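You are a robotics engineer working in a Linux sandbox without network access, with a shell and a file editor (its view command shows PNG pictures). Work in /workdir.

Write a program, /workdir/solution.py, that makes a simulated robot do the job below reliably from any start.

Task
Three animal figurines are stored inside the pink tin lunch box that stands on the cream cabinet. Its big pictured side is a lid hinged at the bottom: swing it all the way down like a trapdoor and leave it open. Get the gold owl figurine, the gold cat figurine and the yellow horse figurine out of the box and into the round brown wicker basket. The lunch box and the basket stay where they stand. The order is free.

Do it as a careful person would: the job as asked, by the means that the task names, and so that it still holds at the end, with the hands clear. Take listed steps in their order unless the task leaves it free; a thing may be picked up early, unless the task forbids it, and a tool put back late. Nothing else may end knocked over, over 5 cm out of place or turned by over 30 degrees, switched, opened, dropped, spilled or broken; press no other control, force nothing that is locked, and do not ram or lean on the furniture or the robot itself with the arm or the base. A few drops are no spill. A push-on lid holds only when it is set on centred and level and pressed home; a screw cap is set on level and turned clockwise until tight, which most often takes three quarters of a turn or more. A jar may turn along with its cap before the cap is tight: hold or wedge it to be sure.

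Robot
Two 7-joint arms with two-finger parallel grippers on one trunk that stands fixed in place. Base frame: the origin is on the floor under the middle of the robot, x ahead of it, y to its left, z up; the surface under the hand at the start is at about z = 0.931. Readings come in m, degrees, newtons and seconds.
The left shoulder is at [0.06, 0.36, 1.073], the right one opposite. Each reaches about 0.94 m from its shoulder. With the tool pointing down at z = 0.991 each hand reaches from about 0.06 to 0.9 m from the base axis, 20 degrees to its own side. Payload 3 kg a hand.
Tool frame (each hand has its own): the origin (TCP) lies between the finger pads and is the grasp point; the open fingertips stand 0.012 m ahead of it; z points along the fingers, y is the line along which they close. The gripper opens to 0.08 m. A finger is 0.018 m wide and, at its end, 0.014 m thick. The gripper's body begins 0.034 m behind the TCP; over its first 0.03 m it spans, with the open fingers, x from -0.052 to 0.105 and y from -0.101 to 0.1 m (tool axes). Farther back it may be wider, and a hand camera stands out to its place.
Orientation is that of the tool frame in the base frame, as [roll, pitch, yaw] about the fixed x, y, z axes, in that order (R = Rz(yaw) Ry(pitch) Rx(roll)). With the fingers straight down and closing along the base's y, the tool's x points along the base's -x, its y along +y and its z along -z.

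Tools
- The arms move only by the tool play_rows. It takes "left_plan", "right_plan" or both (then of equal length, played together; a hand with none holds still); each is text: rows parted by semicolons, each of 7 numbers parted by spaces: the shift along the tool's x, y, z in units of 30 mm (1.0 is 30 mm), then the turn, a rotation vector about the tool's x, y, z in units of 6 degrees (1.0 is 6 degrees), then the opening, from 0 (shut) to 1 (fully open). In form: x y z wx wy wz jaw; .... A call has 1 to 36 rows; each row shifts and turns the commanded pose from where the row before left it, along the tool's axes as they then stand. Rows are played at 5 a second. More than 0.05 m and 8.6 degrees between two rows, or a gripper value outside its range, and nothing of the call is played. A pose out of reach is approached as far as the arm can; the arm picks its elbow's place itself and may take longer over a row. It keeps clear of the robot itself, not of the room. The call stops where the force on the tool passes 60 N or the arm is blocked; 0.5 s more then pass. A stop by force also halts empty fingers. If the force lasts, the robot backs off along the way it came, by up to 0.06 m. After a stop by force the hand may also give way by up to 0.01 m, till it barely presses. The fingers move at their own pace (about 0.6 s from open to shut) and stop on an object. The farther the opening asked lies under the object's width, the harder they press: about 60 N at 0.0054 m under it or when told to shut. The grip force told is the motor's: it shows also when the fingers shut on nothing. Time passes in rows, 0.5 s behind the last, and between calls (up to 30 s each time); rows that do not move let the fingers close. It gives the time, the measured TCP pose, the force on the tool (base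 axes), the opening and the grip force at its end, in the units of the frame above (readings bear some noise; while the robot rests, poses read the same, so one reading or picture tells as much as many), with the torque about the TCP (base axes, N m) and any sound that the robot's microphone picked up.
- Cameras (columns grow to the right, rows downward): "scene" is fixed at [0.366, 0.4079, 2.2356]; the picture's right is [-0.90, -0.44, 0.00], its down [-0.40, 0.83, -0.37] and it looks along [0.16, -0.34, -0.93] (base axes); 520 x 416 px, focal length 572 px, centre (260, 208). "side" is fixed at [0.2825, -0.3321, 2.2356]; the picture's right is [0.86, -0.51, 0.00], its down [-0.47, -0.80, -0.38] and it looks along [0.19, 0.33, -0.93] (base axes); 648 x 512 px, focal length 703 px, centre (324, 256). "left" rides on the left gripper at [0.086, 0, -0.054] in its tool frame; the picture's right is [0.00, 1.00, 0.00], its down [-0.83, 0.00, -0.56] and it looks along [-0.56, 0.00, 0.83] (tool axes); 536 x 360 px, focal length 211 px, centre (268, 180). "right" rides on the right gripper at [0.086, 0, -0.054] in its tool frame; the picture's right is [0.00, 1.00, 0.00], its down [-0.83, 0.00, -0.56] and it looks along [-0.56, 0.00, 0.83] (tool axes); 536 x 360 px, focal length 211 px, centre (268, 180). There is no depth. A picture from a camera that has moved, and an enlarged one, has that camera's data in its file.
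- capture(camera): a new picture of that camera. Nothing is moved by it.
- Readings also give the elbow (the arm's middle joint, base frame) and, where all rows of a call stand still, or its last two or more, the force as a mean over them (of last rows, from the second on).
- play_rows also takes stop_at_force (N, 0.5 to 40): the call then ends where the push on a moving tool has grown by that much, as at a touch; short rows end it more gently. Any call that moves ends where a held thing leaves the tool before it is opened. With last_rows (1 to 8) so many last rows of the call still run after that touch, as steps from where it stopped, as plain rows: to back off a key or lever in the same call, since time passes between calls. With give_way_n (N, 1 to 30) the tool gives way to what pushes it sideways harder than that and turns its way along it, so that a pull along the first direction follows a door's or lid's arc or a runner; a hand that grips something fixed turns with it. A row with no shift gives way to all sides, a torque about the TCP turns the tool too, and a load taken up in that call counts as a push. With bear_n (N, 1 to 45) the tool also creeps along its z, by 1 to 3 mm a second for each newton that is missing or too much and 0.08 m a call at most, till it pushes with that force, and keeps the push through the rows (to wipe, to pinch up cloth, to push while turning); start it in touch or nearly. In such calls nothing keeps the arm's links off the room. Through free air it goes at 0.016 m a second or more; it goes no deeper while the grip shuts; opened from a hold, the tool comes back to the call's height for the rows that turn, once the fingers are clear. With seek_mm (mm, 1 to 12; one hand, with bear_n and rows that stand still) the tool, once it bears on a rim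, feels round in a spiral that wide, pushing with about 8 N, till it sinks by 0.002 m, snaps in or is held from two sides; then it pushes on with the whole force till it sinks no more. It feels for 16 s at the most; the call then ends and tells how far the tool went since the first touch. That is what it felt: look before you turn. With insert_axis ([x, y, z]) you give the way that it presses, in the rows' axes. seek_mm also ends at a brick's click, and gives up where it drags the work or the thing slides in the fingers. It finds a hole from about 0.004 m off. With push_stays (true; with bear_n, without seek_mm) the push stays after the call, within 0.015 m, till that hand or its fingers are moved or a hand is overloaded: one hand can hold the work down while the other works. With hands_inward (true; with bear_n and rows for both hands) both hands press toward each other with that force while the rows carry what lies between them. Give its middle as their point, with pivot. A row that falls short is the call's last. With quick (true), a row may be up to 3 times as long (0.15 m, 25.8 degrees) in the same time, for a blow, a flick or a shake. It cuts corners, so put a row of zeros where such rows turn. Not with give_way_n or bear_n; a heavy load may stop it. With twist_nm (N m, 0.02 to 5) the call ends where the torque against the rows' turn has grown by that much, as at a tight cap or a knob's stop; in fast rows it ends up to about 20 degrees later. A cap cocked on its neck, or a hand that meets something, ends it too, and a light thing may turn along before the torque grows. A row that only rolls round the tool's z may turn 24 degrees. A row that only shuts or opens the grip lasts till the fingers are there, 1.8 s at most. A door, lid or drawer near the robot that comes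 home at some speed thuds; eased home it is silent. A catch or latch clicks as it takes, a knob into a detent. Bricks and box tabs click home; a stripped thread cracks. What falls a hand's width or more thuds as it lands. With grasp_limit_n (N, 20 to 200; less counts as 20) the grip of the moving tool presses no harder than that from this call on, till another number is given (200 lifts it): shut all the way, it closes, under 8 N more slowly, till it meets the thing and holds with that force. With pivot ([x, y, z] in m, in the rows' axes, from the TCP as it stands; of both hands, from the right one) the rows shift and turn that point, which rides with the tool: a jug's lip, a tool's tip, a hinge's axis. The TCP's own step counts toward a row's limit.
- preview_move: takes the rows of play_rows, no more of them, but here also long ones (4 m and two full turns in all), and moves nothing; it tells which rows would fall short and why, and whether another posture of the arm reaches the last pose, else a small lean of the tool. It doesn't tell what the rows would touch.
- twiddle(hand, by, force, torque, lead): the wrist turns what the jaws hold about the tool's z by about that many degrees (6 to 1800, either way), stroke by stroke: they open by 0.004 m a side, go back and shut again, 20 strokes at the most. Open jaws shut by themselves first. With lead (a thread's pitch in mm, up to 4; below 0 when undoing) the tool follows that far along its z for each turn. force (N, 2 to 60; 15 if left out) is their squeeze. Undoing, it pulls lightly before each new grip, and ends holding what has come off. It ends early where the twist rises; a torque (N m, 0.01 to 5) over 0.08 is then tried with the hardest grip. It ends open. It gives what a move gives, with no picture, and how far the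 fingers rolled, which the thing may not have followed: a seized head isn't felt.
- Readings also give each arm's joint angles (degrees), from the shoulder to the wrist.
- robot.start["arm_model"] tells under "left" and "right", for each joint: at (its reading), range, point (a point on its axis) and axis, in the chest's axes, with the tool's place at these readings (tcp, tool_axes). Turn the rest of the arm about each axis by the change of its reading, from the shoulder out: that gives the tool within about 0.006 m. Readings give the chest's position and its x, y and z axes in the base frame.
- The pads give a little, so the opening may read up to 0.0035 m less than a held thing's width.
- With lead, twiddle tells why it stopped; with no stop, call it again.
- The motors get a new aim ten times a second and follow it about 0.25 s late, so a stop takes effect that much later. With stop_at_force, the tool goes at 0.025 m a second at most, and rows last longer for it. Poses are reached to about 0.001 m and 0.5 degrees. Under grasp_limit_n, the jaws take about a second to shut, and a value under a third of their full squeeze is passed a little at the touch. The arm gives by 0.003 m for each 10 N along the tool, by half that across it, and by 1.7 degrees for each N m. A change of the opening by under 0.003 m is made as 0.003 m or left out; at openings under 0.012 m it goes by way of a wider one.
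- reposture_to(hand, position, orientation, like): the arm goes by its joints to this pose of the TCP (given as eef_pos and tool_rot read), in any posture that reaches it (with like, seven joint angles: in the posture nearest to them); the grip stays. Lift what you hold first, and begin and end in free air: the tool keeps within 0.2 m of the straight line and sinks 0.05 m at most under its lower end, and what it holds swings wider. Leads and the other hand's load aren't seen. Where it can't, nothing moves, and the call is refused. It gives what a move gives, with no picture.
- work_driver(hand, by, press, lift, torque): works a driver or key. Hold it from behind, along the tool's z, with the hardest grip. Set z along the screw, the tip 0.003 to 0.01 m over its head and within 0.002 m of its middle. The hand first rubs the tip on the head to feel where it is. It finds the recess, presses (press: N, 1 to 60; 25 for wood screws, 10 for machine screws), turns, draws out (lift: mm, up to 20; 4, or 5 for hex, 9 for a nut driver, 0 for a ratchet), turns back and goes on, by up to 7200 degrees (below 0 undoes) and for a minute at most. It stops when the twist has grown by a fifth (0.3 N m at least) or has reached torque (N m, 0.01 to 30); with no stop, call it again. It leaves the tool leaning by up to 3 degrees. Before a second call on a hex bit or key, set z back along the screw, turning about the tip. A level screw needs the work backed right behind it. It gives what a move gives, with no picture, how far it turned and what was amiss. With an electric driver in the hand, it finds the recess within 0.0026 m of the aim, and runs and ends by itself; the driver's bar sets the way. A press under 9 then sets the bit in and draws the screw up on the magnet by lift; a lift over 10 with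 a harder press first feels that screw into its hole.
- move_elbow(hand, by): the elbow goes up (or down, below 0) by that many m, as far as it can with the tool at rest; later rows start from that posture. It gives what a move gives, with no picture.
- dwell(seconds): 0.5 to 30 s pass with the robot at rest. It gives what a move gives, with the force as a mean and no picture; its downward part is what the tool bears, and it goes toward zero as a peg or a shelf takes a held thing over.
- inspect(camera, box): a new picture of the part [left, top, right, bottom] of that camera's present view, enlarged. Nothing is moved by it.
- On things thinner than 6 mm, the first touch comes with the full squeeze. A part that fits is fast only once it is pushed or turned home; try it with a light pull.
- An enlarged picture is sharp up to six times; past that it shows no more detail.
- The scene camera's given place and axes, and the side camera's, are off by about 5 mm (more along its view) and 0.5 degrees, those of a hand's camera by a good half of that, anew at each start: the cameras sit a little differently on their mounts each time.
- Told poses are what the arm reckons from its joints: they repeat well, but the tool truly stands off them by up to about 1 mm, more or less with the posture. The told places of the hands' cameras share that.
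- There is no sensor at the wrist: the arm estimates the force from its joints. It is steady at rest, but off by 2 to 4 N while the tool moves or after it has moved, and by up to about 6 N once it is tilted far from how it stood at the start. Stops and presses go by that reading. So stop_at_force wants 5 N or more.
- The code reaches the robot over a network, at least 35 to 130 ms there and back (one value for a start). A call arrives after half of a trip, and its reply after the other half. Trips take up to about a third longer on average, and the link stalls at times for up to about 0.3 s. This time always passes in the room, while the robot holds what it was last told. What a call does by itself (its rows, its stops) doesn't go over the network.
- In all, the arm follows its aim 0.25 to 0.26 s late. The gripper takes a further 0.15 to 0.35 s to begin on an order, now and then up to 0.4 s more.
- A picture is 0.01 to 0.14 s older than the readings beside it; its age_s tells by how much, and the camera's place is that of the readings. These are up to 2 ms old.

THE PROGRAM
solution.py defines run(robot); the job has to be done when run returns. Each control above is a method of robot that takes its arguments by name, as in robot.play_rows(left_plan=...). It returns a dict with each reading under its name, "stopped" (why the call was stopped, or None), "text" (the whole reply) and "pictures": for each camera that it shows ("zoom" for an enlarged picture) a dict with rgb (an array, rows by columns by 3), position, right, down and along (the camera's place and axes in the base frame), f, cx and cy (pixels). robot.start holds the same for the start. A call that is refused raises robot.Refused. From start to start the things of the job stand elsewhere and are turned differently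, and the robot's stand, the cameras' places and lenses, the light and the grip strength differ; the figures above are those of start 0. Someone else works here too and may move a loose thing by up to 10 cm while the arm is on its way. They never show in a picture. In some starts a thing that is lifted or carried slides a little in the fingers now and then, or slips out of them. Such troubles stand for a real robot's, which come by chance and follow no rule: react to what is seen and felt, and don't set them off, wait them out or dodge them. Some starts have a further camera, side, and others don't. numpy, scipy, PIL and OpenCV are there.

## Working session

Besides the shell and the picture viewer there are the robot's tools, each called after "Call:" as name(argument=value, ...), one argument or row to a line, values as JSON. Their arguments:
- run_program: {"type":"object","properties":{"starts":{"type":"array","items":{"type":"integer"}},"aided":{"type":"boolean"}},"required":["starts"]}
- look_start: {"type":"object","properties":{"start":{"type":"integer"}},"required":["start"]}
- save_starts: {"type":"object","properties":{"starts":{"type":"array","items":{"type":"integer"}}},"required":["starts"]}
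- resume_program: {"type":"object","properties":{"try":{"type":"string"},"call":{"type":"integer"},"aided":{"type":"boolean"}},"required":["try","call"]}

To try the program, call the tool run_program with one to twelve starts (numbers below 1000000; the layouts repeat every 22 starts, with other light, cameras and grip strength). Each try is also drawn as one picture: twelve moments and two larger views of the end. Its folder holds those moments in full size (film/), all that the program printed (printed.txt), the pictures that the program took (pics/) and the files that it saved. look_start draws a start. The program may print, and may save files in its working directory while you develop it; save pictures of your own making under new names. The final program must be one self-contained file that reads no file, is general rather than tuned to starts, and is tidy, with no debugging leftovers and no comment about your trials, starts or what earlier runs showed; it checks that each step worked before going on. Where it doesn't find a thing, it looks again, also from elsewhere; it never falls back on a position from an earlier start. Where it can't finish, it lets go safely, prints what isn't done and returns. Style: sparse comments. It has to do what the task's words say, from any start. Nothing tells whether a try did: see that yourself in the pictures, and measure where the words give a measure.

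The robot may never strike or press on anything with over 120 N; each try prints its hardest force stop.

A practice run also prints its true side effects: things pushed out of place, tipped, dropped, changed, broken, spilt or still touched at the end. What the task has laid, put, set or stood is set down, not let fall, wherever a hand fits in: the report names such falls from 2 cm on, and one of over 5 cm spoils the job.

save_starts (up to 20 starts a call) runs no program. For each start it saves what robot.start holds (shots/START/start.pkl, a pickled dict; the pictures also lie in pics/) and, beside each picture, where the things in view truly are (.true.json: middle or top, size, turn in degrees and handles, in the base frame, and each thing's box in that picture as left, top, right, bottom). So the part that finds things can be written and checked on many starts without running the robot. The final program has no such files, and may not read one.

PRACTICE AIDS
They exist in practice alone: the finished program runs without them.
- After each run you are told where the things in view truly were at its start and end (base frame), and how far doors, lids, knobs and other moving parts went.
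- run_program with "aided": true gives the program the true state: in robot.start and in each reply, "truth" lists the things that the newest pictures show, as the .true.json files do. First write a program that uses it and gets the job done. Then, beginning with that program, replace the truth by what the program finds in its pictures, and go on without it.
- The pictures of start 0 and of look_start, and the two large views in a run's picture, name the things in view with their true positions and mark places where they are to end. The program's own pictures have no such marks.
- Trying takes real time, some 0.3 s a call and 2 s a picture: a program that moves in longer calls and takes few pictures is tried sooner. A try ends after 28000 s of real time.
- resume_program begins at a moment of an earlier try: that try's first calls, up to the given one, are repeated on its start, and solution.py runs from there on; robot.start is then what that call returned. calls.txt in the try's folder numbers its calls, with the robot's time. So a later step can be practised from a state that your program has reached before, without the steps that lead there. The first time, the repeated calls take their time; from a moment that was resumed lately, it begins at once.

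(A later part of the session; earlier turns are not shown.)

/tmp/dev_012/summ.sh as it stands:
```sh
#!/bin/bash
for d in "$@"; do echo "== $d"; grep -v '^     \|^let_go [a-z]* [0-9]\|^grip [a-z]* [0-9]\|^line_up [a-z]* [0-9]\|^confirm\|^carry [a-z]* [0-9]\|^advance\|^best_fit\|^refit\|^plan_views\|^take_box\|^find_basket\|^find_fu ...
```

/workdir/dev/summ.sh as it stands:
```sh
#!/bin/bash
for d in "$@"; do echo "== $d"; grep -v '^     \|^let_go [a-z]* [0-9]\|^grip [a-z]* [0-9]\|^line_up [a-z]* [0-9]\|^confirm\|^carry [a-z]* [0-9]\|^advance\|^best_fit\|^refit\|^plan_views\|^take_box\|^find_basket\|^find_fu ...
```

Call:
run_program(
  starts=[201,213,214,222,223,225,226,230,235,236],
)

```text
start 201: the program ran to its end; ended at 442 s after 273 calls; force stops 0; side effects: none; picture: runs/046_start201/film.png
truly, at the start (base frame, m): lunch box lid middle [0.623, 0.225, 1.031], turned to 7.1 degrees (shut 0.0, open 90.0); owl figurine middle [0.658, 0.29, 0.982], turned -90.0 degrees; wicker basket middle [0.823, -0.026, 0.986], turned -151.0 degrees; horse figurine middle [0.659, 0.225, 0.978], turned -90.0 degrees; cat figurine middle [0.659, 0.16, 0.985], turned -90.0 degrees; compact disc case middle [0.563, 0.654, 1.299], turned -87.0 degrees; compact disc case middle [0.563, 0.654, 1.289], turned -91.0 degrees; paperback book middle [0.542, 0.577, 1.071], turned 0.0 degrees; paperback book middle [0.546, 0.6, 1.071], turned 0.0 degrees; paperback book middle [0.545, 0.624, 1.071], turned 0.0 degrees; paperback book middle [0.539, 0.647, 1.071], turned 0.0 degrees; lunch box middle [0.68, 0.225, 1.045], turned -90.0 degrees; paperback book middle [0.542, 0.672, 1.071], turned 0.0 degrees
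truly, at the end (base frame, m): lunch box lid middle [0.546, 0.224, 0.946], turned to 88.2 degrees (shut 0.0, open 90.0); owl figurine middle [0.836, -0.013, 0.984], turned 103.0 degrees; wicker basket middle [0.823, -0.026, 0.986], turned -151.0 degrees; horse figurine middle [0.837, -0.054, 0.98], turned -91.0 degrees; cat figurine middle [0.791, -0.009, 0.987], turned -108.0 degrees; paperback book middle [0.542, 0.577, 1.071], turned 0.0 degrees; paperback book middle [0.546, 0.6, 1.071], turned 0.0 degrees; paperback book middle [0.545, 0.624, 1.071], turned 0.0 degrees; compact disc case middle [0.563, 0.654, 1.289], turned -91.0 degrees; compact disc case middle [0.563, 0.654, 1.299], turned -87.0 degrees; paperback book middle [0.539, 0.647, 1.071], turned 0.0 degrees; paperback book middle [0.542, 0.672, 1.071], turned 0.0 degrees; paperback book middle [0.54, 0.695, 1.071], turned 0.0 degrees; paperback book middle [0.542, 0.72, 1.071], turned 0.0 degrees
truly, parts that move: lunch box lid turns from 0 (shut) to 90 (open) degrees: 7.1 at the start, 7.1 to 88.2 on the way, 88.2 at the end
events: ['#187 carry owl: stopped in row 2 (left hand): the held thing left the tool; the comman'] cpu 109

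start 213: the program ran to its end; ended at 342 s after 229 calls; force stops 0; side effects: none; picture: runs/046_start213/film.png
truly, at the start (base frame, m): lunch box lid middle [0.617, 0.129, 1.016], turned to 7.0 degrees (shut 0.0, open 90.0); owl figurine middle [0.652, 0.194, 0.97], turned -90.0 degrees; wicker basket middle [0.547, -0.125, 0.975], turned 159.0 degrees; horse figurine middle [0.66, 0.129, 0.966], turned -90.0 degrees; cat figurine middle [0.652, 0.064, 0.973], turned -90.0 degrees; paperback book middle [0.584, 0.482, 1.053], turned 0.0 degrees; paperback book middle [0.588, 0.505, 1.053], turned 0.0 degrees; lunch box middle [0.673, 0.129, 1.029], turned -90.0 degrees; paperback book middle [0.587, 0.528, 1.053], turned 0.0 degrees; paperback book middle [0.581, 0.551, 1.053], turned 0.0 degrees; paperback book middle [0.584, 0.576, 1.053], turned 0.0 degrees
truly, at the end (base frame, m): lunch box lid middle [0.542, 0.128, 0.932], turned to 88.2 degrees (shut 0.0, open 90.0); owl figurine middle [0.541, -0.09, 0.972], turned -50.0 degrees; wicker basket middle [0.547, -0.126, 0.975], turned 159.0 degrees; horse figurine middle [0.572, -0.125, 0.968], turned -88.0 degrees; cat figurine middle [0.536, -0.162, 0.975], turned -46.0 degrees; paperback book middle [0.584, 0.482, 1.053], turned 0.0 degrees; paperback book middle [0.588, 0.505, 1.053], turned 0.0 degrees; paperback book middle [0.587, 0.528, 1.053], turned 0.0 degrees; paperback book middle [0.581, 0.551, 1.053], turned 0.0 degrees; paperback book middle [0.584, 0.576, 1.053], turned 0.0 degrees; paperback book middle [0.582, 0.6, 1.053], turned 0.0 degrees; paperback book middle [0.585, 0.625, 1.053], turned 0.0 degrees; paperback book middle [0.587, 0.648, 1.053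], turned 0.0 degrees
truly, parts that move: lunch box lid turns from 0 (shut) to 90 (open) degrees: 7 at the start, 7 to 88.2 on the way, 88.2 at the end
events: [] cpu 79

start 214: the program ran to its end; ended at 375 s after 229 calls; force stops 0; side effects: none; picture: runs/046_start214/film.png
truly, at the start (base frame, m): lunch box lid middle [0.652, 0.126, 1.015], turned to 7.0 degrees (shut 0.0, open 90.0); owl figurine middle [0.687, 0.19, 0.971], turned -90.0 degrees; wicker basket middle [0.653, -0.167, 0.974], turned 17.0 degrees; horse figurine middle [0.695, 0.125, 0.967], turned -90.0 degrees; cat figurine middle [0.687, 0.06, 0.974], turned -90.0 degrees; paperback book middle [0.564, 0.479, 1.055], turned 0.0 degrees; paperback book middle [0.569, 0.502, 1.055], turned 0.0 degrees; lunch box middle [0.707, 0.125, 1.028], turned -90.0 degrees; paperback book middle [0.568, 0.525, 1.055], turned 0.0 degrees; paperback book middle [0.562, 0.549, 1.055], turned 0.0 degrees; paperback book middle [0.565, 0.574, 1.055], turned 0.0 degrees
truly, at the end (base frame, m): lunch box lid middle [0.579, 0.126, 0.933], turned to 88.2 degrees (shut 0.0, open 90.0); owl figurine middle [0.638, -0.195, 0.972], turned -90.0 degrees; wicker basket middle [0.653, -0.165, 0.974], turned 17.0 degrees; horse figurine middle [0.678, -0.164, 0.969], turned -92.0 degrees; cat figurine middle [0.644, -0.129, 0.976], turned -130.0 degrees; paperback book middle [0.564, 0.479, 1.055], turned 0.0 degrees; paperback book middle [0.569, 0.502, 1.055], turned 0.0 degrees; paperback book middle [0.568, 0.525, 1.055], turned 0.0 degrees; paperback book middle [0.562, 0.549, 1.055], turned 0.0 degrees; paperback book middle [0.565, 0.574, 1.055], turned 0.0 degrees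; paperback book middle [0.564, 0.597, 1.055], turned 0.0 degrees; paperback book middle [0.566, 0.622, 1.055], turned 0.0 degrees; paperback book middle [0.568, 0.645, 1.055], turned 0.0 degrees
truly, parts that move: lunch box lid turns from 0 (shut) to 90 (open) degrees: 7 at the start, 7 to 88.2 on the way, 88.2 at the end
events: ['refused'] cpu 84

start 222: the program ran to its end; ended at 342 s after 214 calls; force stops 0; side effects: none; picture: runs/046_start222/film.png
truly, at the start (base frame, m): lunch box lid middle [0.581, 0.17, 1.016], turned to 7.0 degrees (shut 0.0, open 90.0); owl figurine middle [0.612, 0.237, 0.97], turned -86.0 degrees; wicker basket middle [0.551, -0.086, 0.975], turned -165.0 degrees; horse figurine middle [0.625, 0.173, 0.966], turned -86.0 degrees; cat figurine middle [0.622, 0.107, 0.973], turned -86.0 degrees; compact disc case middle [0.543, 0.598, 1.309], turned -89.0 degrees; compact disc case middle [0.543, 0.598, 1.298], turned -88.0 degrees; compact disc case middle [0.543, 0.598, 1.286], turned -83.0 degrees; compact disc case middle [0.543, 0.598, 1.275], turned -87.0 degrees; paperback book middle [0.527, 0.52, 1.058], turned 4.0 degrees; paperback book middle [0.53, 0.543, 1.058], turned 4.0 degrees; lunch box middle [0.638, 0.174, 1.029], turned -86.0 degrees; paperback book middle [0.527, 0.566, 1.058], turned 4.0 degrees; paperback book middle [0.52, 0.589, 1.058], turned 4.0 degrees; paperback book middle [0.521, 0.614, 1.058], turned 4.0 degrees; paperback book middle [0.518, 0.637, 1.058], turned 4.0 degrees
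truly, at the end (base frame, m): lunch box lid middle [0.506, 0.165, 0.932], turned to 88.2 degrees (shut 0.0, open 90.0); owl figurine middle [0.515, -0.074, 0.972], turned -108.0 degrees; wicker basket middle [0.548, -0.083, 0.975], turned -167.0 degrees; horse figurine middle [0.553, -0.115, 0.968], turned -83.0 degrees; cat figurine middle [0.572, -0.065, 0.975], turned -85.0 degrees; paperback book middle [0.527, 0.52, 1.058], turned 4.0 degrees; compact disc case middle [0.543, 0.598, 1.275], turned -87.0 degrees; compact disc case middle [0.543, 0.598, 1.286], turned -83.0 degrees; compact disc case middle [0.543, 0.598, 1.298], turned -88.0 degrees; compact disc case middle [0.543, 0.598, 1.309], turned -89.0 degrees; paperback book middle [0.53, 0.543, 1.058], turned 4.0 degrees; paperback book middle [0.527, 0.566, 1.058], turned 4.0 degrees; paperback book middle [0.52, 0.589, 1.058], turned 4.0 degrees; paperback book middle [0.521, 0.614, 1.058], turned 4.0 degrees; paperback book middle [0.518, 0.637, 1.058], turned 4.0 degrees; paperback book middle [0.518, 0.662, 1.058], turned 4.0 degrees
truly, parts that move: lunch box lid turns from 0 (shut) to 90 (open) degrees: 7 at the start, 7 to 88.2 on the way, 88.2 at the end
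events: [] cpu 73

start 223: the program ran to its end; ended at 385 s after 266 calls; force stops 0; side effects: none; picture: runs/046_start223/film.png
truly, at the start (base frame, m): lunch box lid middle [0.623, 0.225, 1.031], turned to 7.2 degrees (shut 0.0, open 90.0); owl figurine middle [0.658, 0.29, 0.982], turned -90.0 degrees; wicker basket middle [0.823, -0.026, 0.986], turned -151.0 degrees; horse figurine middle [0.659, 0.225, 0.978], turned -90.0 degrees; cat figurine middle [0.659, 0.16, 0.985], turned -90.0 degrees; compact disc case middle [0.563, 0.654, 1.309], turned -91.0 degrees; compact disc case middle [0.563, 0.654, 1.299], turned -87.0 degrees; compact disc case middle [0.563, 0.654, 1.289], turned -91.0 degrees; paperback book middle [0.542, 0.577, 1.071], turned 0.0 degrees; paperback book middle [0.546, 0.6, 1.071], turned 0.0 degrees; paperback book middle [0.545, 0.624, 1.071], turned 0.0 degrees; paperback book middle [0.539, 0.647, 1.071], turned 0.0 degrees; paperback book middle [0.542, 0.672, 1.071], turned 0.0 degrees; lunch box middle [0.68, 0.225, 1.045], turned -90.0 degrees
truly, at the end (base frame, m): lunch box lid middle [0.546, 0.224, 0.946], turned to 88.2 degrees (shut 0.0, open 90.0); owl figurine middle [0.826, 0.007, 0.984], turned -105.0 degrees; wicker basket middle [0.819, -0.025, 0.986], turned -152.0 degrees; horse figurine middle [0.781, -0.023, 0.98], turned -91.0 degrees; cat figurine middle [0.836, -0.049, 0.987], turned -92.0 degrees; paperback book middle [0.542, 0.577, 1.071], turned 0.0 degrees; paperback book middle [0.546, 0.6, 1.071], turned 0.0 degrees; paperback book middle [0.545, 0.624, 1.071], turned 0.0 degrees; compact disc case middle [0.563, 0.654, 1.289], turned -91.0 degrees; compact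 disc case middle [0.563, 0.654, 1.299], turned -87.0 degrees; compact disc case middle [0.563, 0.654, 1.309], turned -91.0 degrees; paperback book middle [0.539, 0.647, 1.071], turned 0.0 degrees; paperback book middle [0.542, 0.672, 1.071], turned 0.0 degrees; paperback book middle [0.54, 0.695, 1.071], turned 0.0 degrees; paperback book middle [0.542, 0.72, 1.071], turned 0.0 degrees
truly, parts that move: lunch box lid turns from 0 (shut) to 90 (open) degrees: 7.2 at the start, 7.2 to 88.2 on the way, 88.2 at the end
events: ['#140 carry cat: stopped in row 4 (right hand): the held thing left the tool; the comma'] cpu 77

start 225: the program ran to its end; ended at 358 s after 237 calls; force stops 0; side effects: none; picture: runs/046_start225/film.png
truly, at the start (base frame, m): lunch box lid middle [0.537, 0.092, 1.018], turned to 7.0 degrees (shut 0.0, open 90.0); owl figurine middle [0.575, 0.154, 0.975], turned -94.0 degrees; wicker basket middle [0.602, -0.223, 0.978], turned 134.0 degrees; horse figurine middle [0.578, 0.089, 0.971], turned -94.0 degrees; cat figurine middle [0.567, 0.025, 0.978], turned -94.0 degrees; lunch box middle [0.591, 0.088, 1.03], turned -94.0 degrees; paperback book middle [0.528, 0.517, 1.063], turned -4.0 degrees; paperback book middle [0.533, 0.541, 1.063], turned -4.0 degrees; paperback book middle [0.533, 0.564, 1.063], turned -4.0 degrees; paperback book middle [0.537, 0.589, 1.063], turned -4.0 degrees; paperback book middle [0.541, 0.612, 1.063], turned -4.0 degrees
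truly, at the end (base frame, m): lunch box lid middle [0.465, 0.097, 0.937], turned to 88.2 degrees (shut 0.0, open 90.0); owl figurine middle [0.628, -0.247, 0.977], turned -94.0 degrees; wicker basket middle [0.604, -0.226, 0.978], turned 133.0 degrees; horse figurine middle [0.614, -0.198, 0.973], turned -75.0 degrees; cat figurine middle [0.574, -0.242, 0.98], turned -96.0 degrees; paperback book middle [0.525, 0.447, 1.063], turned -4.0 degrees; paperback book middle [0.528, 0.517, 1.063], turned -4.0 degrees; paperback book middle [0.533, 0.541, 1.063], turned -4.0 degrees; paperback book middle [0.533, 0.564, 1.063], turned -4.0 degrees; paperback book middle [0.537, 0.589, 1.063], turned -4.0 degrees; paperback book middle [0.541, 0.612, 1.063], turned -4.0 degrees
truly, parts that move: lunch box lid turns from 0 (shut) to 90 (open) degrees: 7 at the start, 7 to 88.2 on the way, 88.2 at the end
events: [] cpu 54

start 226: the program ran to its end; ended at 905 s after 568 calls; force stops 0; side effects: none; picture: runs/046_start226/film.png
truly, at the start (base frame, m): lunch box lid middle [0.592, 0.112, 1.015], turned to 7.0 degrees (shut 0.0, open 90.0); owl figurine middle [0.631, 0.175, 0.97], turned -94.0 degrees; wicker basket middle [0.491, -0.219, 0.975], turned 17.0 degrees; horse figurine middle [0.635, 0.109, 0.966], turned -94.0 degrees; cat figurine middle [0.623, 0.045, 0.973], turned -94.0 degrees; compact disc case middle [0.617, 0.541, 1.298], turned -95.0 degrees; compact disc case middle [0.617, 0.541, 1.287], turned -91.0 degrees; compact disc case middle [0.617, 0.541, 1.276], turned -95.0 degrees; paperback book middle [0.591, 0.466, 1.057], turned -4.0 degrees; paperback book middle [0.597, 0.489, 1.057], turned -4.0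 degrees; paperback book middle [0.597, 0.512, 1.057], turned -4.0 degrees; paperback book middle [0.593, 0.535, 1.057], turned -4.0 degrees; lunch box middle [0.648, 0.109, 1.028], turned -94.0 degrees; paperback book middle [0.598, 0.56, 1.057], turned -4.0 degrees; paperback book middle [0.597, 0.583, 1.057], turned -4.0 degrees
truly, at the end (base frame, m): lunch box lid middle [0.527, 0.185, 0.932], turned to 88.2 degrees (shut 0.0, open 90.0); owl figurine middle [0.456, -0.23, 0.972], turned -77.0 degrees; wicker basket middle [0.489, -0.219, 0.975], turned 17.0 degrees; horse figurine middle [0.514, -0.219, 0.968], turned -95.0 degrees; cat figurine middle [0.481, -0.192, 0.975], turned -25.0 degrees; paperback book middle [0.591, 0.466, 1.057], turned -4.0 degrees; compact disc case middle [0.617, 0.541, 1.276], turned -95.0 degrees; compact disc case middle [0.617, 0.541, 1.287], turned -91.0 degrees; compact disc case middle [0.617, 0.541, 1.298], turned -95.0 degrees; paperback book middle [0.597, 0.489, 1.057], turned -4.0 degrees; paperback book middle [0.597, 0.512, 1.057], turned -4.0 degrees; paperback book middle [0.593, 0.535, 1.057], turned -4.0 degrees; paperback book middle [0.598, 0.56, 1.057], turned -4.0 degrees; paperback book middle [0.597, 0.583, 1.057], turned -4.0 degrees; paperback book middle [0.601, 0.608, 1.057], turned -4.0 degrees; paperback book middle [0.605, 0.631, 1.057], turned -4.0 degrees
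truly, parts that move: lunch box lid turns from 0 (shut) to 90 (open) degrees: 7 at the start, 7 to 88.2 on the way, 88.2 at the end
events: ['#89 carry horse: stopped in row 5 (left hand): the held thing left the tool; the comman', '#163 carry cat: stopped in row 6 (right hand): the held thing left the tool; the comma', '#225 carry cat: the cat slid in the fingers', "#240 examine (array([ 0.491, -0.221,  0.923]), 0.09): the lunch box isn't as expected", '#302 carry cat: stopped in row 4 (right hand): the held thing left the tool; the comma', "#333 line_up owl: the owl isn't where it was", '#367 carry owl: the owl slid in the fingers', '#458 carry cat: the cat slid in the fingers', '#508 carry cat: stopped in row 4 (right hand): the held thing left the tool; the comma'] cpu 287

start 230: the program ran to its end; ended at 350 s after 248 calls; force stops 0; side effects: none; picture: runs/046_start230/film.png
truly, at the start (base frame, m): lunch box lid middle [0.575, 0.214, 1.02], turned to 7.0 degrees (shut 0.0, open 90.0); owl figurine middle [0.605, 0.281, 0.977], turned -88.0 degrees; wicker basket middle [0.846, -0.091, 0.983], turned -146.0 degrees; horse figurine middle [0.615, 0.216, 0.974], turned -88.0 degrees; cat figurine middle [0.612, 0.151, 0.981], turned -88.0 degrees; compact disc case middle [0.54, 0.643, 1.304], turned -89.0 degrees; compact disc case middle [0.54, 0.643, 1.294], turned -85.0 degrees; compact disc case middle [0.54, 0.643, 1.284], turned -89.0 degrees; paperback book middle [0.522, 0.565, 1.064], turned 2.0 degrees; paperback book middle [0.526, 0.589, 1.064], turned 2.0 degrees; paperback book middle [0.523, 0.612, 1.064], turned 2.0 degrees; lunch box middle [0.628, 0.216, 1.032], turned -88.0 degrees; paperback book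 middle [0.517, 0.635, 1.064], turned 2.0 degrees
truly, at the end (base frame, m): lunch box lid middle [0.503, 0.212, 0.94], turned to 88.2 degrees (shut 0.0, open 90.0); owl figurine middle [0.85, -0.056, 0.98], turned -131.0 degrees; wicker basket middle [0.843, -0.089, 0.983], turned -148.0 degrees; horse figurine middle [0.804, -0.089, 0.976], turned -89.0 degrees; cat figurine middle [0.846, -0.116, 0.983], turned -109.0 degrees; paperback book middle [0.522, 0.565, 1.064], turned 2.0 degrees; paperback book middle [0.526, 0.589, 1.064], turned 2.0 degrees; compact disc case middle [0.54, 0.643, 1.284], turned -89.0 degrees; compact disc case middle [0.54, 0.643, 1.294], turned -85.0 degrees; compact disc case middle [0.54, 0.643, 1.304], turned -89.0 degrees; paperback book middle [0.523, 0.612, 1.064], turned 2.0 degrees; paperback book middle [0.517, 0.635, 1.064], turned 2.0 degrees; paperback book middle [0.519, 0.66, 1.064], turned 2.0 degrees; paperback book middle [0.516, 0.683, 1.064], turned 2.0 degrees; paperback book middle [0.518, 0.708, 1.064], turned 2.0 degrees; paperback book middle [0.518, 0.731, 1.064], turned 2.0 degrees
truly, parts that move: lunch box lid turns from 0 (shut) to 90 (open) degrees: 7 at the start, 7 to 88.2 on the way, 88.2 at the end
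events: [] cpu 71

start 235: the program ran to its end; ended at 397 s after 248 calls; force stops 0; side effects: none; picture: runs/046_start235/film.png
truly, at the start (base frame, m): lunch box lid middle [0.617, 0.129, 1.016], turned to 7.0 degrees (shut 0.0, open 90.0); owl figurine middle [0.651, 0.194, 0.97], turned -90.0 degrees; wicker basket middle [0.547, -0.125, 0.975], turned 159.0 degrees; horse figurine middle [0.66, 0.129, 0.966], turned -90.0 degrees; cat figurine middle [0.652, 0.064, 0.973], turned -90.0 degrees; paperback book middle [0.584, 0.482, 1.053], turned 0.0 degrees; lunch box middle [0.673, 0.129, 1.029], turned -90.0 degrees; paperback book middle [0.588, 0.505, 1.053], turned 0.0 degrees; paperback book middle [0.587, 0.528, 1.053], turned 0.0 degrees; paperback book middle [0.581, 0.552, 1.053], turned 0.0 degrees; paperback book middle [0.584, 0.577, 1.053], turned 0.0 degrees; paperback book middle [0.582, 0.6, 1.053], turned 0.0 degrees
truly, at the end (base frame, m): lunch box lid middle [0.542, 0.129, 0.932], turned to 88.2 degrees (shut 0.0, open 90.0); owl figurine middle [0.52, -0.148, 0.972], turned -110.0 degrees; wicker basket middle [0.547, -0.123, 0.975], turned 158.0 degrees; horse figurine middle [0.573, -0.124, 0.968], turned -83.0 degrees; cat figurine middle [0.527, -0.094, 0.975], turned -110.0 degrees; paperback book middle [0.584, 0.482, 1.053], turned 0.0 degrees; paperback book middle [0.588, 0.505, 1.053], turned 0.0 degrees; paperback book middle [0.587, 0.528, 1.053], turned 0.0 degrees; paperback book middle [0.581, 0.552, 1.053], turned 0.0 degrees; paperback book middle [0.584, 0.577, 1.053], turned 0.0 degrees; paperback book middle [0.582, 0.6, 1.053], turned 0.0 degrees; paperback book middle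 [0.585, 0.625, 1.053], turned 0.0 degrees; paperback book middle [0.586, 0.648, 1.053], turned 0.0 degrees
truly, parts that move: lunch box lid turns from 0 (shut) to 90 (open) degrees: 7 at the start, 7 to 88.2 on the way, 88.2 at the end
events: ["#78 line_up horse: the horse isn't where it was"] cpu 97

start 236: the program ran to its end; ended at 341 s after 219 calls; force stops 0; side effects: none; picture: runs/046_start236/film.png
truly, at the start (base frame, m): lunch box lid middle [0.652, 0.126, 1.015], turned to 7.0 degrees (shut 0.0, open 90.0); owl figurine middle [0.687, 0.19, 0.971], turned -90.0 degrees; wicker basket middle [0.653, -0.167, 0.974], turned 17.0 degrees; horse figurine middle [0.695, 0.125, 0.967], turned -90.0 degrees; cat figurine middle [0.687, 0.06, 0.974], turned -90.0 degrees; lunch box middle [0.707, 0.125, 1.028], turned -90.0 degrees; paperback book middle [0.568, 0.525, 1.055], turned 0.0 degrees; paperback book middle [0.562, 0.549, 1.055], turned 0.0 degrees; paperback book middle [0.565, 0.574, 1.055], turned 0.0 degrees; paperback book middle [0.564, 0.597, 1.055], turned 0.0 degrees
truly, at the end (base frame, m): lunch box lid middle [0.578, 0.126, 0.933], turned to 88.2 degrees (shut 0.0, open 90.0); owl figurine middle [0.643, -0.137, 0.972], turned -51.0 degrees; wicker basket middle [0.652, -0.172, 0.974], turned 20.0 degrees; horse figurine middle [0.673, -0.17, 0.969], turned -87.0 degrees; cat figurine middle [0.643, -0.205, 0.976], turned -65.0 degrees; paperback book middle [0.568, 0.525, 1.055], turned 0.0 degrees; paperback book middle [0.562, 0.549, 1.055], turned 0.0 degrees; paperback book middle [0.565, 0.574, 1.055], turned 0.0 degrees; paperback book middle [0.564, 0.597, 1.055], turned 0.0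 degrees; paperback book middle [0.566, 0.622, 1.055], turned 0.0 degrees; paperback book middle [0.568, 0.645, 1.055], turned 0.0 degrees
truly, parts that move: lunch box lid turns from 0 (shut) to 90 (open) degrees: 7 at the start, 7 to 88.2 on the way, 88.2 at the end
events: ['refused'] cpu 63
```

```bash
cd /workdir && dev/summ.sh runs/046_start226 | head -150
```

```text
== runs/046_start226
survey  7.8s box [0.6042 0.1121 0.9281] 7.0 basket [ 0.4912 -0.2203  0.9231]
plan_lid  0.4s ((10, -0.075, 1), 'left')
find_figure  3.9s 0.70 cat at [0.624 0.047 0.964] up 1.00
find_figure  10.8s 0.56 horse at [0.641 0.111 0.964] up 1.00
find_figure  7.0s 0.63 owl at [0.631 0.177 0.964] up 1.00
examine (array([0.624, 0.111, 0.928]), 0.11) 23.3s 0
plan_transfer  1.1s hand right lean 75 w 0.0110 open 0.0310 fall 0.000 cost 0.1 LID goal [0.508 0.048 0.997]
compare  0.1s 0.69 horse at [0.641 0.109 0.964] up 1.00 | prior horse at [0.641 0.111 0.964] up 1.00
compare  0.1s 0.56 horse at [0.529 0.049 0.97 ] up 1.00 | prior horse at [0.529 0.049 0.97 ] up 1.00
plan_transfer  1.6s hand left lean 0 w 0.0110 open 0.0310 fall 0.000 cost 2.3 BASKET goal [ 0.5   -0.22   0.995]
compare  0.1s 0.64 horse at [0.53 0.05 0.97] up 1.00 | prior horse at [0.529 0.049 0.97 ] up 1.00
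carry horse TROUBLE stopped in row 5 (left hand): the held thing left the tool; the commanded pose is now the measured one
compare  0.1s 0.71 cat at [0.625 0.046 0.964] up 1.00 | prior cat at [0.624 0.047 0.964] up 1.00
find_figure  9.6s 0.57 horse at [0.518 0.012 0.969] up 1.00
examine (array([ 0.552, -0.03 ,  0.989]), 0.19) 10.3s 1
find_figure  8.7s 0.57 horse at [0.517 0.012 0.97 ] up 1.00
examine (array([0.518, 0.012, 0.969]), 0.08) 10.1s 0
plan_transfer  1.7s hand right lean 0 w 0.0107 open 0.0307 fall 0.000 cost 2.4 BASKET goal [ 0.502 -0.216  0.994]
compare  0.1s 0.65 horse at [0.517 0.01  0.971] up 1.00 | prior horse at [0.517 0.012 0.97 ] up 1.00
compare  0.1s 0.63 horse at [ 0.524 -0.22   0.963] up 1.00 | prior horse at [ 0.522 -0.219  0.963] up 1.00
plan_transfer  1.1s hand right lean 80 w 0.0301 open 0.0421 fall 0.000 cost 1.0 LID goal [0.524 0.048 1.   ]
compare  0.1s 0.73 cat at [0.624 0.045 0.964] up 1.00 | prior cat at [0.624 0.047 0.964] up 1.00
carry cat TROUBLE stopped in row 6 (right hand): the held thing left the tool; the commanded pose is now the measured one
compare  0.2s 0.65 owl at [0.634 0.176 0.963] up 1.00 | prior owl at [0.631 0.177 0.964] up 1.00
find_figure  4.7s 0.75 cat at [0.585 0.049 0.967] up 1.00
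examine (array([0.555, 0.052, 0.99 ]), 0.19) 5.6s 1
find_figure  5.3s 0.78 cat at [0.582 0.048 0.968] up 1.00
examine (array([0.585, 0.049, 0.967]), 0.08) 7.3s 0
plan_transfer  1.9s hand right lean 40 w 0.0301 open 0.0501 fall 0.000 cost -1.4 LID goal [0.528 0.046 0.999]
compare  0.1s 0.68 cat at [0.583 0.049 0.968] up 1.00 | prior cat at [0.582 0.048 0.968] up 1.00
compare  0.1s 0.71 cat at [0.531 0.045 0.969] up 1.00 | prior cat at [0.53  0.047 0.969] up 1.00
plan_transfer  2.8s hand right lean 10 w 0.0301 open 0.0501 fall 0.000 cost 3.4 BASKET goal [ 0.483 -0.253  0.999]
compare  0.1s 0.64 cat at [0.53  0.045 0.969] up 1.00 | prior cat at [0.53  0.047 0.969] up 1.00
carry cat TROUBLE the cat slid in the fingers
examine (array([ 0.491, -0.221,  0.923]), 0.09) TROUBLE the lunch box isn't as expected
survey  3.2s box [0.6109 0.16   0.9295] 88.4 basket [ 0.4905 -0.2215  0.9245]
find_figure  6.8s 0.32 cat at [ 0.518 -0.221  0.969] up 0.97
find_figure  9.7s 0.65 horse at [ 0.523 -0.22   0.966] up 1.00
examine (array([ 0.491, -0.221,  0.924]), 0.09) 17.2s 1
find_figure  5.3s 0.82 cat at [0.534 0.046 0.96 ] up 1.00
examine (array([0.53 , 0.048, 0.988]), 0.19) 6.4s 1
find_figure  5.9s 0.84 cat at [0.533 0.046 0.961] up 1.00
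examine (array([0.534, 0.046, 0.96 ]), 0.08) 7.8s 0
plan_transfer  2.1s hand right lean 10 w 0.0300 open 0.0500 fall 0.000 cost 3.0 BASKET goal [ 0.482 -0.258  1.   ]
compare  0.1s 0.82 cat at [0.534 0.046 0.961] up 1.00 | prior cat at [0.533 0.046 0.961] up 1.00
carry cat TROUBLE stopped in row 4 (right hand): the held thing left the tool; the commanded pose is now the measured one
compare  0.1s 0.53 horse at [ 0.522 -0.221  0.967] up 1.00 | prior horse at [ 0.522 -0.221  0.966] up 1.00
find_figure  5.5s 0.88 cat at [ 0.532 -0.077  0.961] up 1.00
examine (array([ 0.556, -0.075,  1.047]), 0.19) 6.3s 1
find_figure  5.8s 0.85 cat at [ 0.532 -0.077  0.961] up 1.00
examine (array([ 0.532, -0.077,  0.961]), 0.08) 7.1s 0
plan_transfer  1.8s hand right lean 80 w 0.0336 open 0.0396 fall 0.000 cost 2.7 LID goal [0.521 0.116 0.998]
compare  0.1s 0.28 owl at [0.65  0.221 0.965] up 1.00 | prior owl at [0.65  0.221 0.965] up 1.00
line_up owl TROUBLE the owl isn't where it was
find_figure  8.1s 0.54 owl at [0.65  0.216 0.964] up 1.00
examine (array([0.634, 0.156, 0.93 ]), 0.11) 9.9s 0
plan_transfer  1.8s hand right lean 80 w 0.0334 open 0.0414 fall 0.000 cost 2.4 LID goal [0.521 0.115 0.998]
compare  0.1s 0.56 owl at [0.649 0.217 0.964] up 1.00 | prior owl at [0.65  0.216 0.964] up 1.00
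carry owl TROUBLE the owl slid in the fingers
find_figure  8.7s 0.00 horse at [0.713 0.11  0.96 ] up 1.00
find_figure  7.9s 0.66 owl at [0.597 0.235 0.968] up 1.00
examine (array([0.586, 0.235, 0.992]), 0.19) 18.2s 1
find_figure  11.5s 0.22 horse at [0.498 0.123 0.952] up -0.16
find_figure  7.3s 0.59 owl at [0.597 0.234 0.968] up 1.00
examine (array([0.597, 0.235, 0.968]), 0.08) 20.7s 0
find_figure  9.1s 0.61 horse at [ 0.523 -0.22   0.967] up 1.00
examine (array([ 0.491, -0.222,  0.924]), 0.09) 11.1s 0
plan_transfer  1.0s hand left lean 20 w 0.0337 open 0.0537 fall 0.006 cost 5.9 BASKET goal [ 0.457 -0.232  1.004]
compare  0.1s 0.57 owl at [0.596 0.236 0.968] up 1.00 | prior owl at [0.597 0.234 0.968] up 1.00
compare  0.1s 0.30 owl at [ 0.456 -0.228  0.966] up 1.00 | prior owl at [ 0.459 -0.23   0.967] up 1.00
plan_transfer  2.8s hand right lean 0 w 0.0299 open 0.0499 fall 0.000 cost 3.1 BASKET goal [ 0.481 -0.187  0.996]
compare  0.1s 0.76 cat at [ 0.533 -0.076  0.961] up 1.00 | prior cat at [ 0.532 -0.077  0.961] up 1.00
carry cat TROUBLE the cat slid in the fingers
find_figure  6.1s 0.28 cat at [ 0.517 -0.217  0.97 ] up 0.97
find_figure  11.4s 0.59 horse at [ 0.521 -0.22   0.967] up 1.00
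find_figure  5.5s 0.65 owl at [ 0.457 -0.229  0.966] up 1.00
examine (array([ 0.489, -0.221,  0.924]), 0.09) 24.7s 0
compare  0.1s 0.44 horse at [ 0.521 -0.221  0.967] up 1.00 | prior horse at [ 0.521 -0.22   0.967] up 1.00
find_figure  5.0s 0.84 cat at [ 0.535 -0.07   0.96 ] up 1.00
examine (array([ 0.531, -0.076,  0.979]), 0.19) 5.8s 1
find_figure  5.1s 0.85 cat at [ 0.534 -0.07   0.962] up 1.00
examine (array([ 0.535, -0.07 ,  0.96 ]), 0.08) 9.5s 0
plan_transfer  2.9s hand right lean 0 w 0.0294 open 0.0494 fall 0.000 cost 2.8 BASKET goal [ 0.481 -0.189  0.995]
compare  0.1s 0.82 cat at [ 0.534 -0.07   0.962] up 1.00 | prior cat at [ 0.534 -0.07   0.962] up 1.00
carry cat TROUBLE stopped in row 4 (right hand): the held thing left the tool; the commanded pose is now the measured one
compare  0.1s 0.46 horse at [ 0.521 -0.221  0.967] up 1.00 | prior horse at [ 0.52  -0.221  0.967] up 1.00
compare  0.2s 0.53 owl at [ 0.456 -0.231  0.966] up 1.00 | prior owl at [ 0.456 -0.23   0.966] up 1.00
find_figure  5.1s 0.84 cat at [ 0.544 -0.071  0.96 ] up 1.00
examine (array([ 0.559, -0.116,  0.979]), 0.19) 6.7s 1
find_figure  5.3s 0.82 cat at [ 0.544 -0.071  0.962] up 1.00
examine (array([ 0.544, -0.071,  0.96 ]), 0.08) 6.6s 0
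plan_transfer  2.5s hand right lean 0 w 0.0299 open 0.0499 fall 0.000 cost 2.7 BASKET goal [ 0.48  -0.189  0.996]
compare  0.1s 0.81 cat at [ 0.544 -0.071  0.962] up 1.00 | prior cat at [ 0.544 -0.071  0.962] up 1.00
compare  0.1s 0.28 cat at [ 0.483 -0.183  0.966] up 1.00 | prior cat at [ 0.483 -0.183  0.966] up 1.00
compare  0.1s 0.51 horse at [ 0.521 -0.22   0.967] up 1.00 | prior horse at [ 0.52  -0.22   0.967] up 1.00
compare  0.1s 0.52 owl at [ 0.456 -0.23   0.966] up 1.00 | prior owl at [ 0.456 -0.229  0.966] up 1.00
find_figure  5.2s 0.70 cat at [ 0.481 -0.191  0.966] up 1.00
examine (array([ 0.489, -0.218,  0.924]), 0.09) 6.1s 0
```

View /workdir/runs/046_start226/film.png

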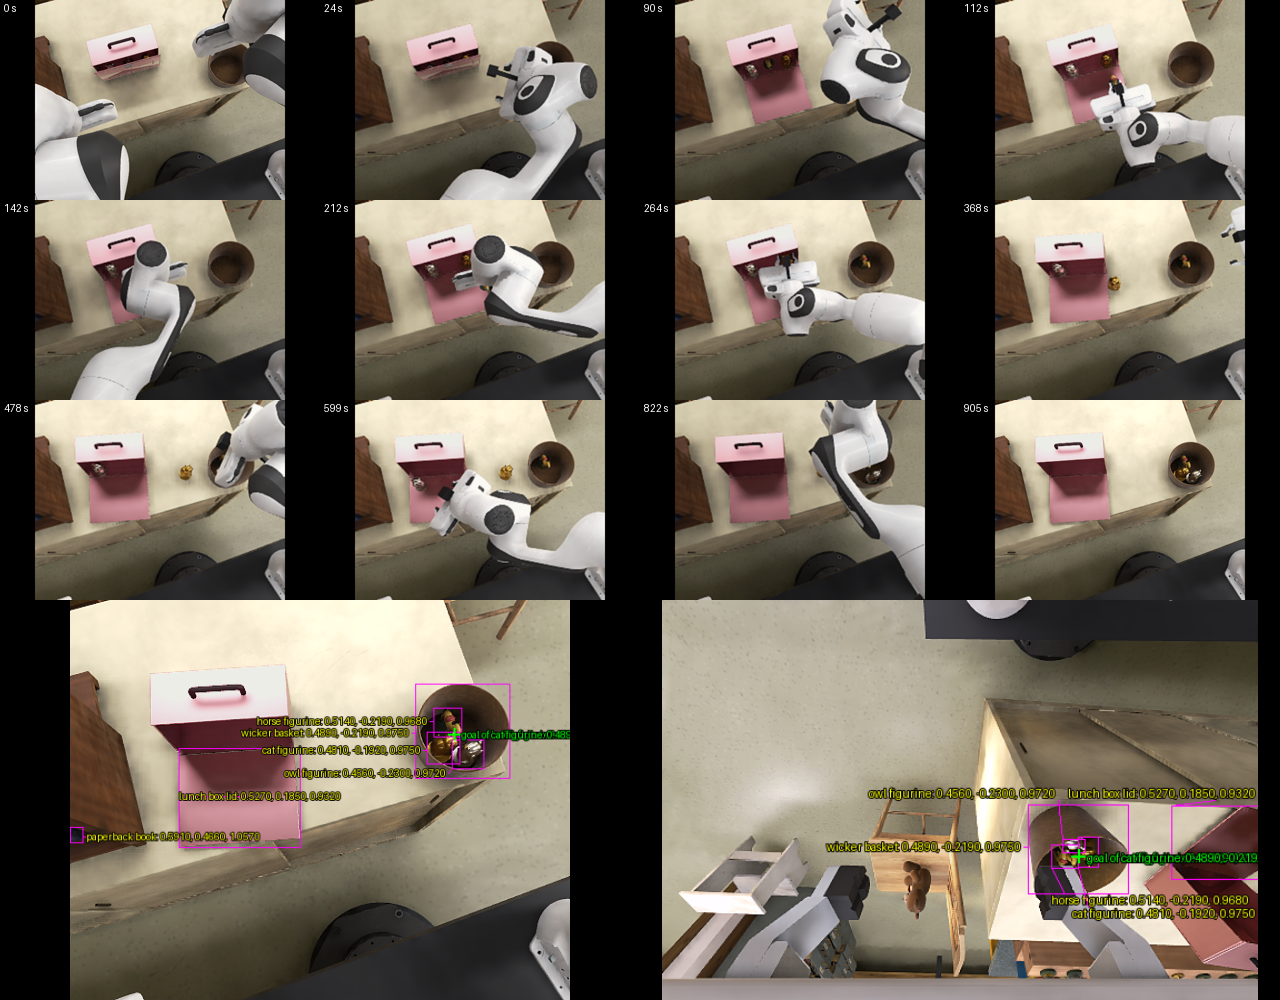

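```bash
cd /workdir && grep -n '' runs/046_start226/log.txt | awk '/#208 /,/#240 /' | cut -c1-220 | head -70; sed -n 208,232p runs/046_start226/calls.txt; echo; grep -n '' runs/046_start226/log.txt | awk '/#447 /,/#462 /' | cut -c1-220 | head -40
```

```text
208 332.4 s inspect
209 332.6 s inspect
210 337.0 s reposture_to
211 338.4 s reposture_to
212 339.3 s play_rows
213 340.5 s dwell
214 340.7 s inspect
215 340.9 s inspect
216 341.1 s inspect
217 341.4 s inspect
218 343.1 s play_rows
219 344.4 s play_rows
220 346.6 s play_rows
221 348.2 s play_rows
222 350.3 s play_rows
223 351.5 s dwell
224 354.0 s play_rows
225 355.1 s play_rows
226 356.8 s play_rows
227 358.8 s play_rows
228 360.8 s play_rows
229 363.2 s reposture_to
230 364.6 s reposture_to
231 365.8 s dwell
232 365.9 s inspect
```

```bash
cd /workdir && cat dev/p4_rig.py
```

```text
# ---------------------------------------------------------------- moving the arms

def find_way(nodes, clear):
    """The nodes to pass from the first one to the second, or None. A link is checked once a way uses it."""
    costs = norm(nodes[:, None] - nodes) ** 2
    for _ in range(80):
        onward, way = dijkstra(costs, indices=1, return_predecessors=True)[1], [0]
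        if onward[0] < 0:
            break
        while way[-1] != 1:
            way.append(onward[way[-1]])
        for a, b in zip(way, way[1:]):
            costs[[a, b], [b, a]] *= clear(nodes[a], nodes[b])
        if costs[way[:-1], way[1:]].all():
            stops = [0]
            while stops[-1] != 1:
                stops.append(next(b for b in way[::-1] if clear(nodes[stops[-1]], nodes[b])))
            return list(nodes[stops[1:]])
    return None


class Rig:
    """The robot's controls, with moves that are checked against the room first."""

    def __init__(self, robot):
        self.robot = robot
        self.state = dict(robot.start)
        self.arms = {hand: Arm(hand, robot.start) for hand in HANDS}
        self.opening = {hand: FULL_OPEN for hand in HANDS}
        self.random = np.random.default_rng(2)

    def call(self, control, **arguments):
        try:
            reply = getattr(self.robot, control)(**arguments)
        except self.robot.Refused as why:
            raise Trouble(f"{control} was refused: {why}") from None
        self.state.update(reply)
        return reply

    def tool(self, hand):
        axes = Rotation.from_euler("xyz", self.state[hand + "_tool_rot"], degrees=True).as_matrix()
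        return pose(self.state[hand + "_eef_pos"], axes)

    def joints(self, hand):
        return np.array(self.state[hand + "_joint angles"])

    def width(self, hand):
        return self.state[hand + "_gripper_width"]

    def short_of(self, hand, goal):
        return norm(goal[:3, 3] - self.tool(hand)[:3, 3])

    def play(self, hand, rows, **options):
        """Returns why the rows were stopped, or None."""
        for first in range(0, len(rows), 36):
            plan = "; ".join(" ".join(f"{value:.5f}" for value in row) for row in rows[first:first + 36])
            stopped = self.call("play_rows", **{hand + "_plan": plan}, **options)["stopped"]
            if stopped:
                return stopped
        return None

    def follow(self, hand, goals, speed=0.12, openings=None, **options):
        """Straight lines through the goals. Returns why the move was stopped, or None."""
        here, rows = self.tool(hand), []
        for index, goal in enumerate(goals):
            if openings is not None:
                self.opening[hand] = openings[index]
            count = max(norm(goal[:3, 3] - here[:3, 3]) / (speed / 5), norm(twist(here, goal)) / 6, 1)
            for step in between(here, goal, int(np.ceil(count))):
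                rows.append([*to_local(here, step[:3, 3]) / 0.03, *twist(here, step) / 6,
                             self.opening[hand] / FULL_OPEN])
                here = step
        return self.play(hand, rows, **options)

    def move(self, hand, goals, **options):
        stopped = self.follow(hand, goals, **options)
        if stopped or self.short_of(hand, goals[-1]) > 0.008:
            raise Trouble(stopped or "the hand didn't get where it should")

    def set_opening(self, hand, opening, **options):
        self.opening[hand] = min(opening, FULL_OPEN)
        self.play(hand, [[0] * 6 + [self.opening[hand] / FULL_OPEN]] * 3, **options)

    def settle(self):
        self.call("dwell", seconds=0.6)

    def balls_before(self, camera):
        """The parts of the robot that may stand in the camera's way."""
        balls = []
        for hand, arm in self.arms.items():
            if hand == camera:
                balls.append(placed(self.tool(hand), grown(finger_balls(self.width(hand)), 0.005)))
            else:
                balls.append(np.column_stack([arm.centres(self.joints(hand)), arm.radii + 0.004]))
        return np.vstack(balls)

    def gaps(self, room, hand, centres, other=None):
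        """Gap of each of the arm's balls to the room, the two arm stands and the other arm."""
        idle = HANDS[hand == "left"]
        other = self.joints(idle) if other is None else other
        body = [np.column_stack([self.arms[idle].centres(other), self.arms[idle].radii + 0.02])[::2]]
        body += [row_of_balls(arm.shoulder - 0.2 * UP, arm.shoulder, 0.11, 3) for arm in self.arms.values()]
        gaps = room.distance(centres)
        gaps[:, 6:] = np.minimum(gaps[:, 6:], balls_distance(centres[:, 6:], np.vstack(body)))
        return gaps - self.arms[hand].radii

    def track(self, room, hand, q, paths):
        """Follows each path from its posture. Returns the first and last postures and a cost (inf: no way)."""
        arm = self.arms[hand]
        q, first, cost = q.copy(), None, np.zeros(len(q))
        for index in range(paths.shape[1]):
            alive = np.flatnonzero(np.isfinite(cost))
            if not len(alive):
                break
            moved, arrived = arm.solve(q[alive], paths[alive, index], 5 if index else 14)
            gap = self.gaps(room, hand, arm.centres(moved), PARKED)[:, :-len(HAND_OUTLINE)].min(1)
            smooth = (np.abs(moved - q[alive]).max(1) < 40) | (index == 0)
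            here = arm.strain(moved) + 4 * cramped(gap, 0.06)
            cost[alive] = np.where(arrived & smooth & (gap > 0.012), np.maximum(cost[alive], here), np.inf)
            q[alive] = moved
            first = q.copy() if index == 0 else first
        return first, q, cost

    def best_postures(self, room, hand, paths, tries=12):
        """For each path, the best posture to begin it in, the posture at its end, and the cost."""
        arm = self.arms[hand]
        first, last, cost = np.zeros((len(paths), 7)), np.zeros((len(paths), 7)), np.full(len(paths), np.inf)
        near = np.flatnonzero(arm.within_reach(paths).all(1))
        if len(near):
            guesses = arm.guesses(paths[near, 0], tries)
            guesses[:, 0] = self.joints(hand)
            starts, ends, costs = self.track(room, hand, guesses.reshape(-1, 7), np.repeat(paths[near], tries, 0))
            costs += 0.003 * norm(starts - self.joints(hand))
            best = costs.reshape(-1, tries).argmin(1) + tries * np.arange(len(near))
            first[near], last[near], cost[near] = starts[best], ends[best], costs[best]
        return first, last, cost

    def choose(self, room, paths, costs, hands=HANDS):
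        """The best of the paths, as its index, the hand for it and the posture to begin it in."""
        paths, offers = np.array(paths), []
        for hand in hands:
            first, _, cost = self.best_postures(room, hand, paths)
            index = np.argmin(cost + costs)
            offers.append(((cost + costs)[index], index, hand, first[index]))
        cost, index, hand, q = min(offers, key=SCORE)
        if not np.isfinite(cost):
            raise Trouble("no clear posture reaches there")
        return index, hand, q

    def route(self, room, hand, goal):
        """Postures to pass on a clear way to the goal. Near its ends the way needs less room."""
        def spare(q):
            centres = arm.centres(q)
            wanted = (tight + 0.15 * norm(centres[:, None] - ends)).min(1) - 0.004
            return (self.gaps(room, hand, centres) - np.minimum(wanted, margin)).min(1)

        def clear(a, b):
            sweep = 4 * norm(np.diff(arm.centres(np.linspace(a, b, 5)), axis=0)).max()
            return all(spare(np.linspace(a, b, int(sweep / step) + 3)).min() > 0 for step in (0.1, 0.02))

        arm, start = self.arms[hand], self.joints(hand)
        ends = arm.centres(np.array([start, goal]))
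        tight = self.gaps(room, hand, ends).min(1, keepdims=True)
        for margin, scatter in product((0.045, 0.03, 0.022), (20, 35)):
            if clear(start, goal):
                return [goal]
            vias = start + self.random.uniform(-0.2, 1.2, (500, 1)).clip(0, 1) * (goal - start)
            vias = self.random.normal(vias, self.random.uniform(3, scatter, (500, 1))).clip(arm.low + 10, arm.high - 10)
            way = find_way(np.vstack([start, goal, vias[(spare(vias) > 0.008) & (vias[:, 3] > 45)][:120]]), clear)
            if way:
                return way
        raise Trouble("no clear way for the arm")

    def pass_through(self, hand, via):
        """Goes to a posture, in legs short enough to keep to the checked way. Tells whether it got there."""
        arm, start = self.arms[hand], self.joints(hand)
        for q in np.linspace(start, via, int(np.ceil((np.abs(via - start).max() - 1) / 45)) + 1)[1:]:
            tool = arm.tool_at(q)
            angles = Rotation.from_matrix(tool[:3, :3]).as_euler("xyz", degrees=True)
            try:
                stopped = self.call("reposture_to", hand=hand, position=tool[:3, 3].tolist(),
                                    orientation=angles.tolist(), like=q.tolist())["stopped"]
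            except Trouble:
                self.move(hand, arm.tool_at(np.linspace(self.joints(hand), q, 9)[1:6]))
                return False
            if stopped:
                raise Trouble(stopped)
            if norm(np.subtract(*arm.centres(np.array([self.joints(hand), q])))).max() > 0.06:
                return False
        return True

    def travel(self, room, hand, goal):
        for _ in range(5):
            if all(self.pass_through(hand, via) for via in self.route(room, hand, goal)):
                return
        raise Trouble("the arm didn't take up its posture")

    def parked(self, hand):
        return np.abs(self.joints(hand) - PARKED).max() < 10

    def park(self, room, hand):
        if not self.parked(hand):
            self.travel(room, hand, PARKED)

    def bring(self, room, hand, q):
        self.park(room, HANDS[hand == "left"])
        self.travel(room, hand, q)
```

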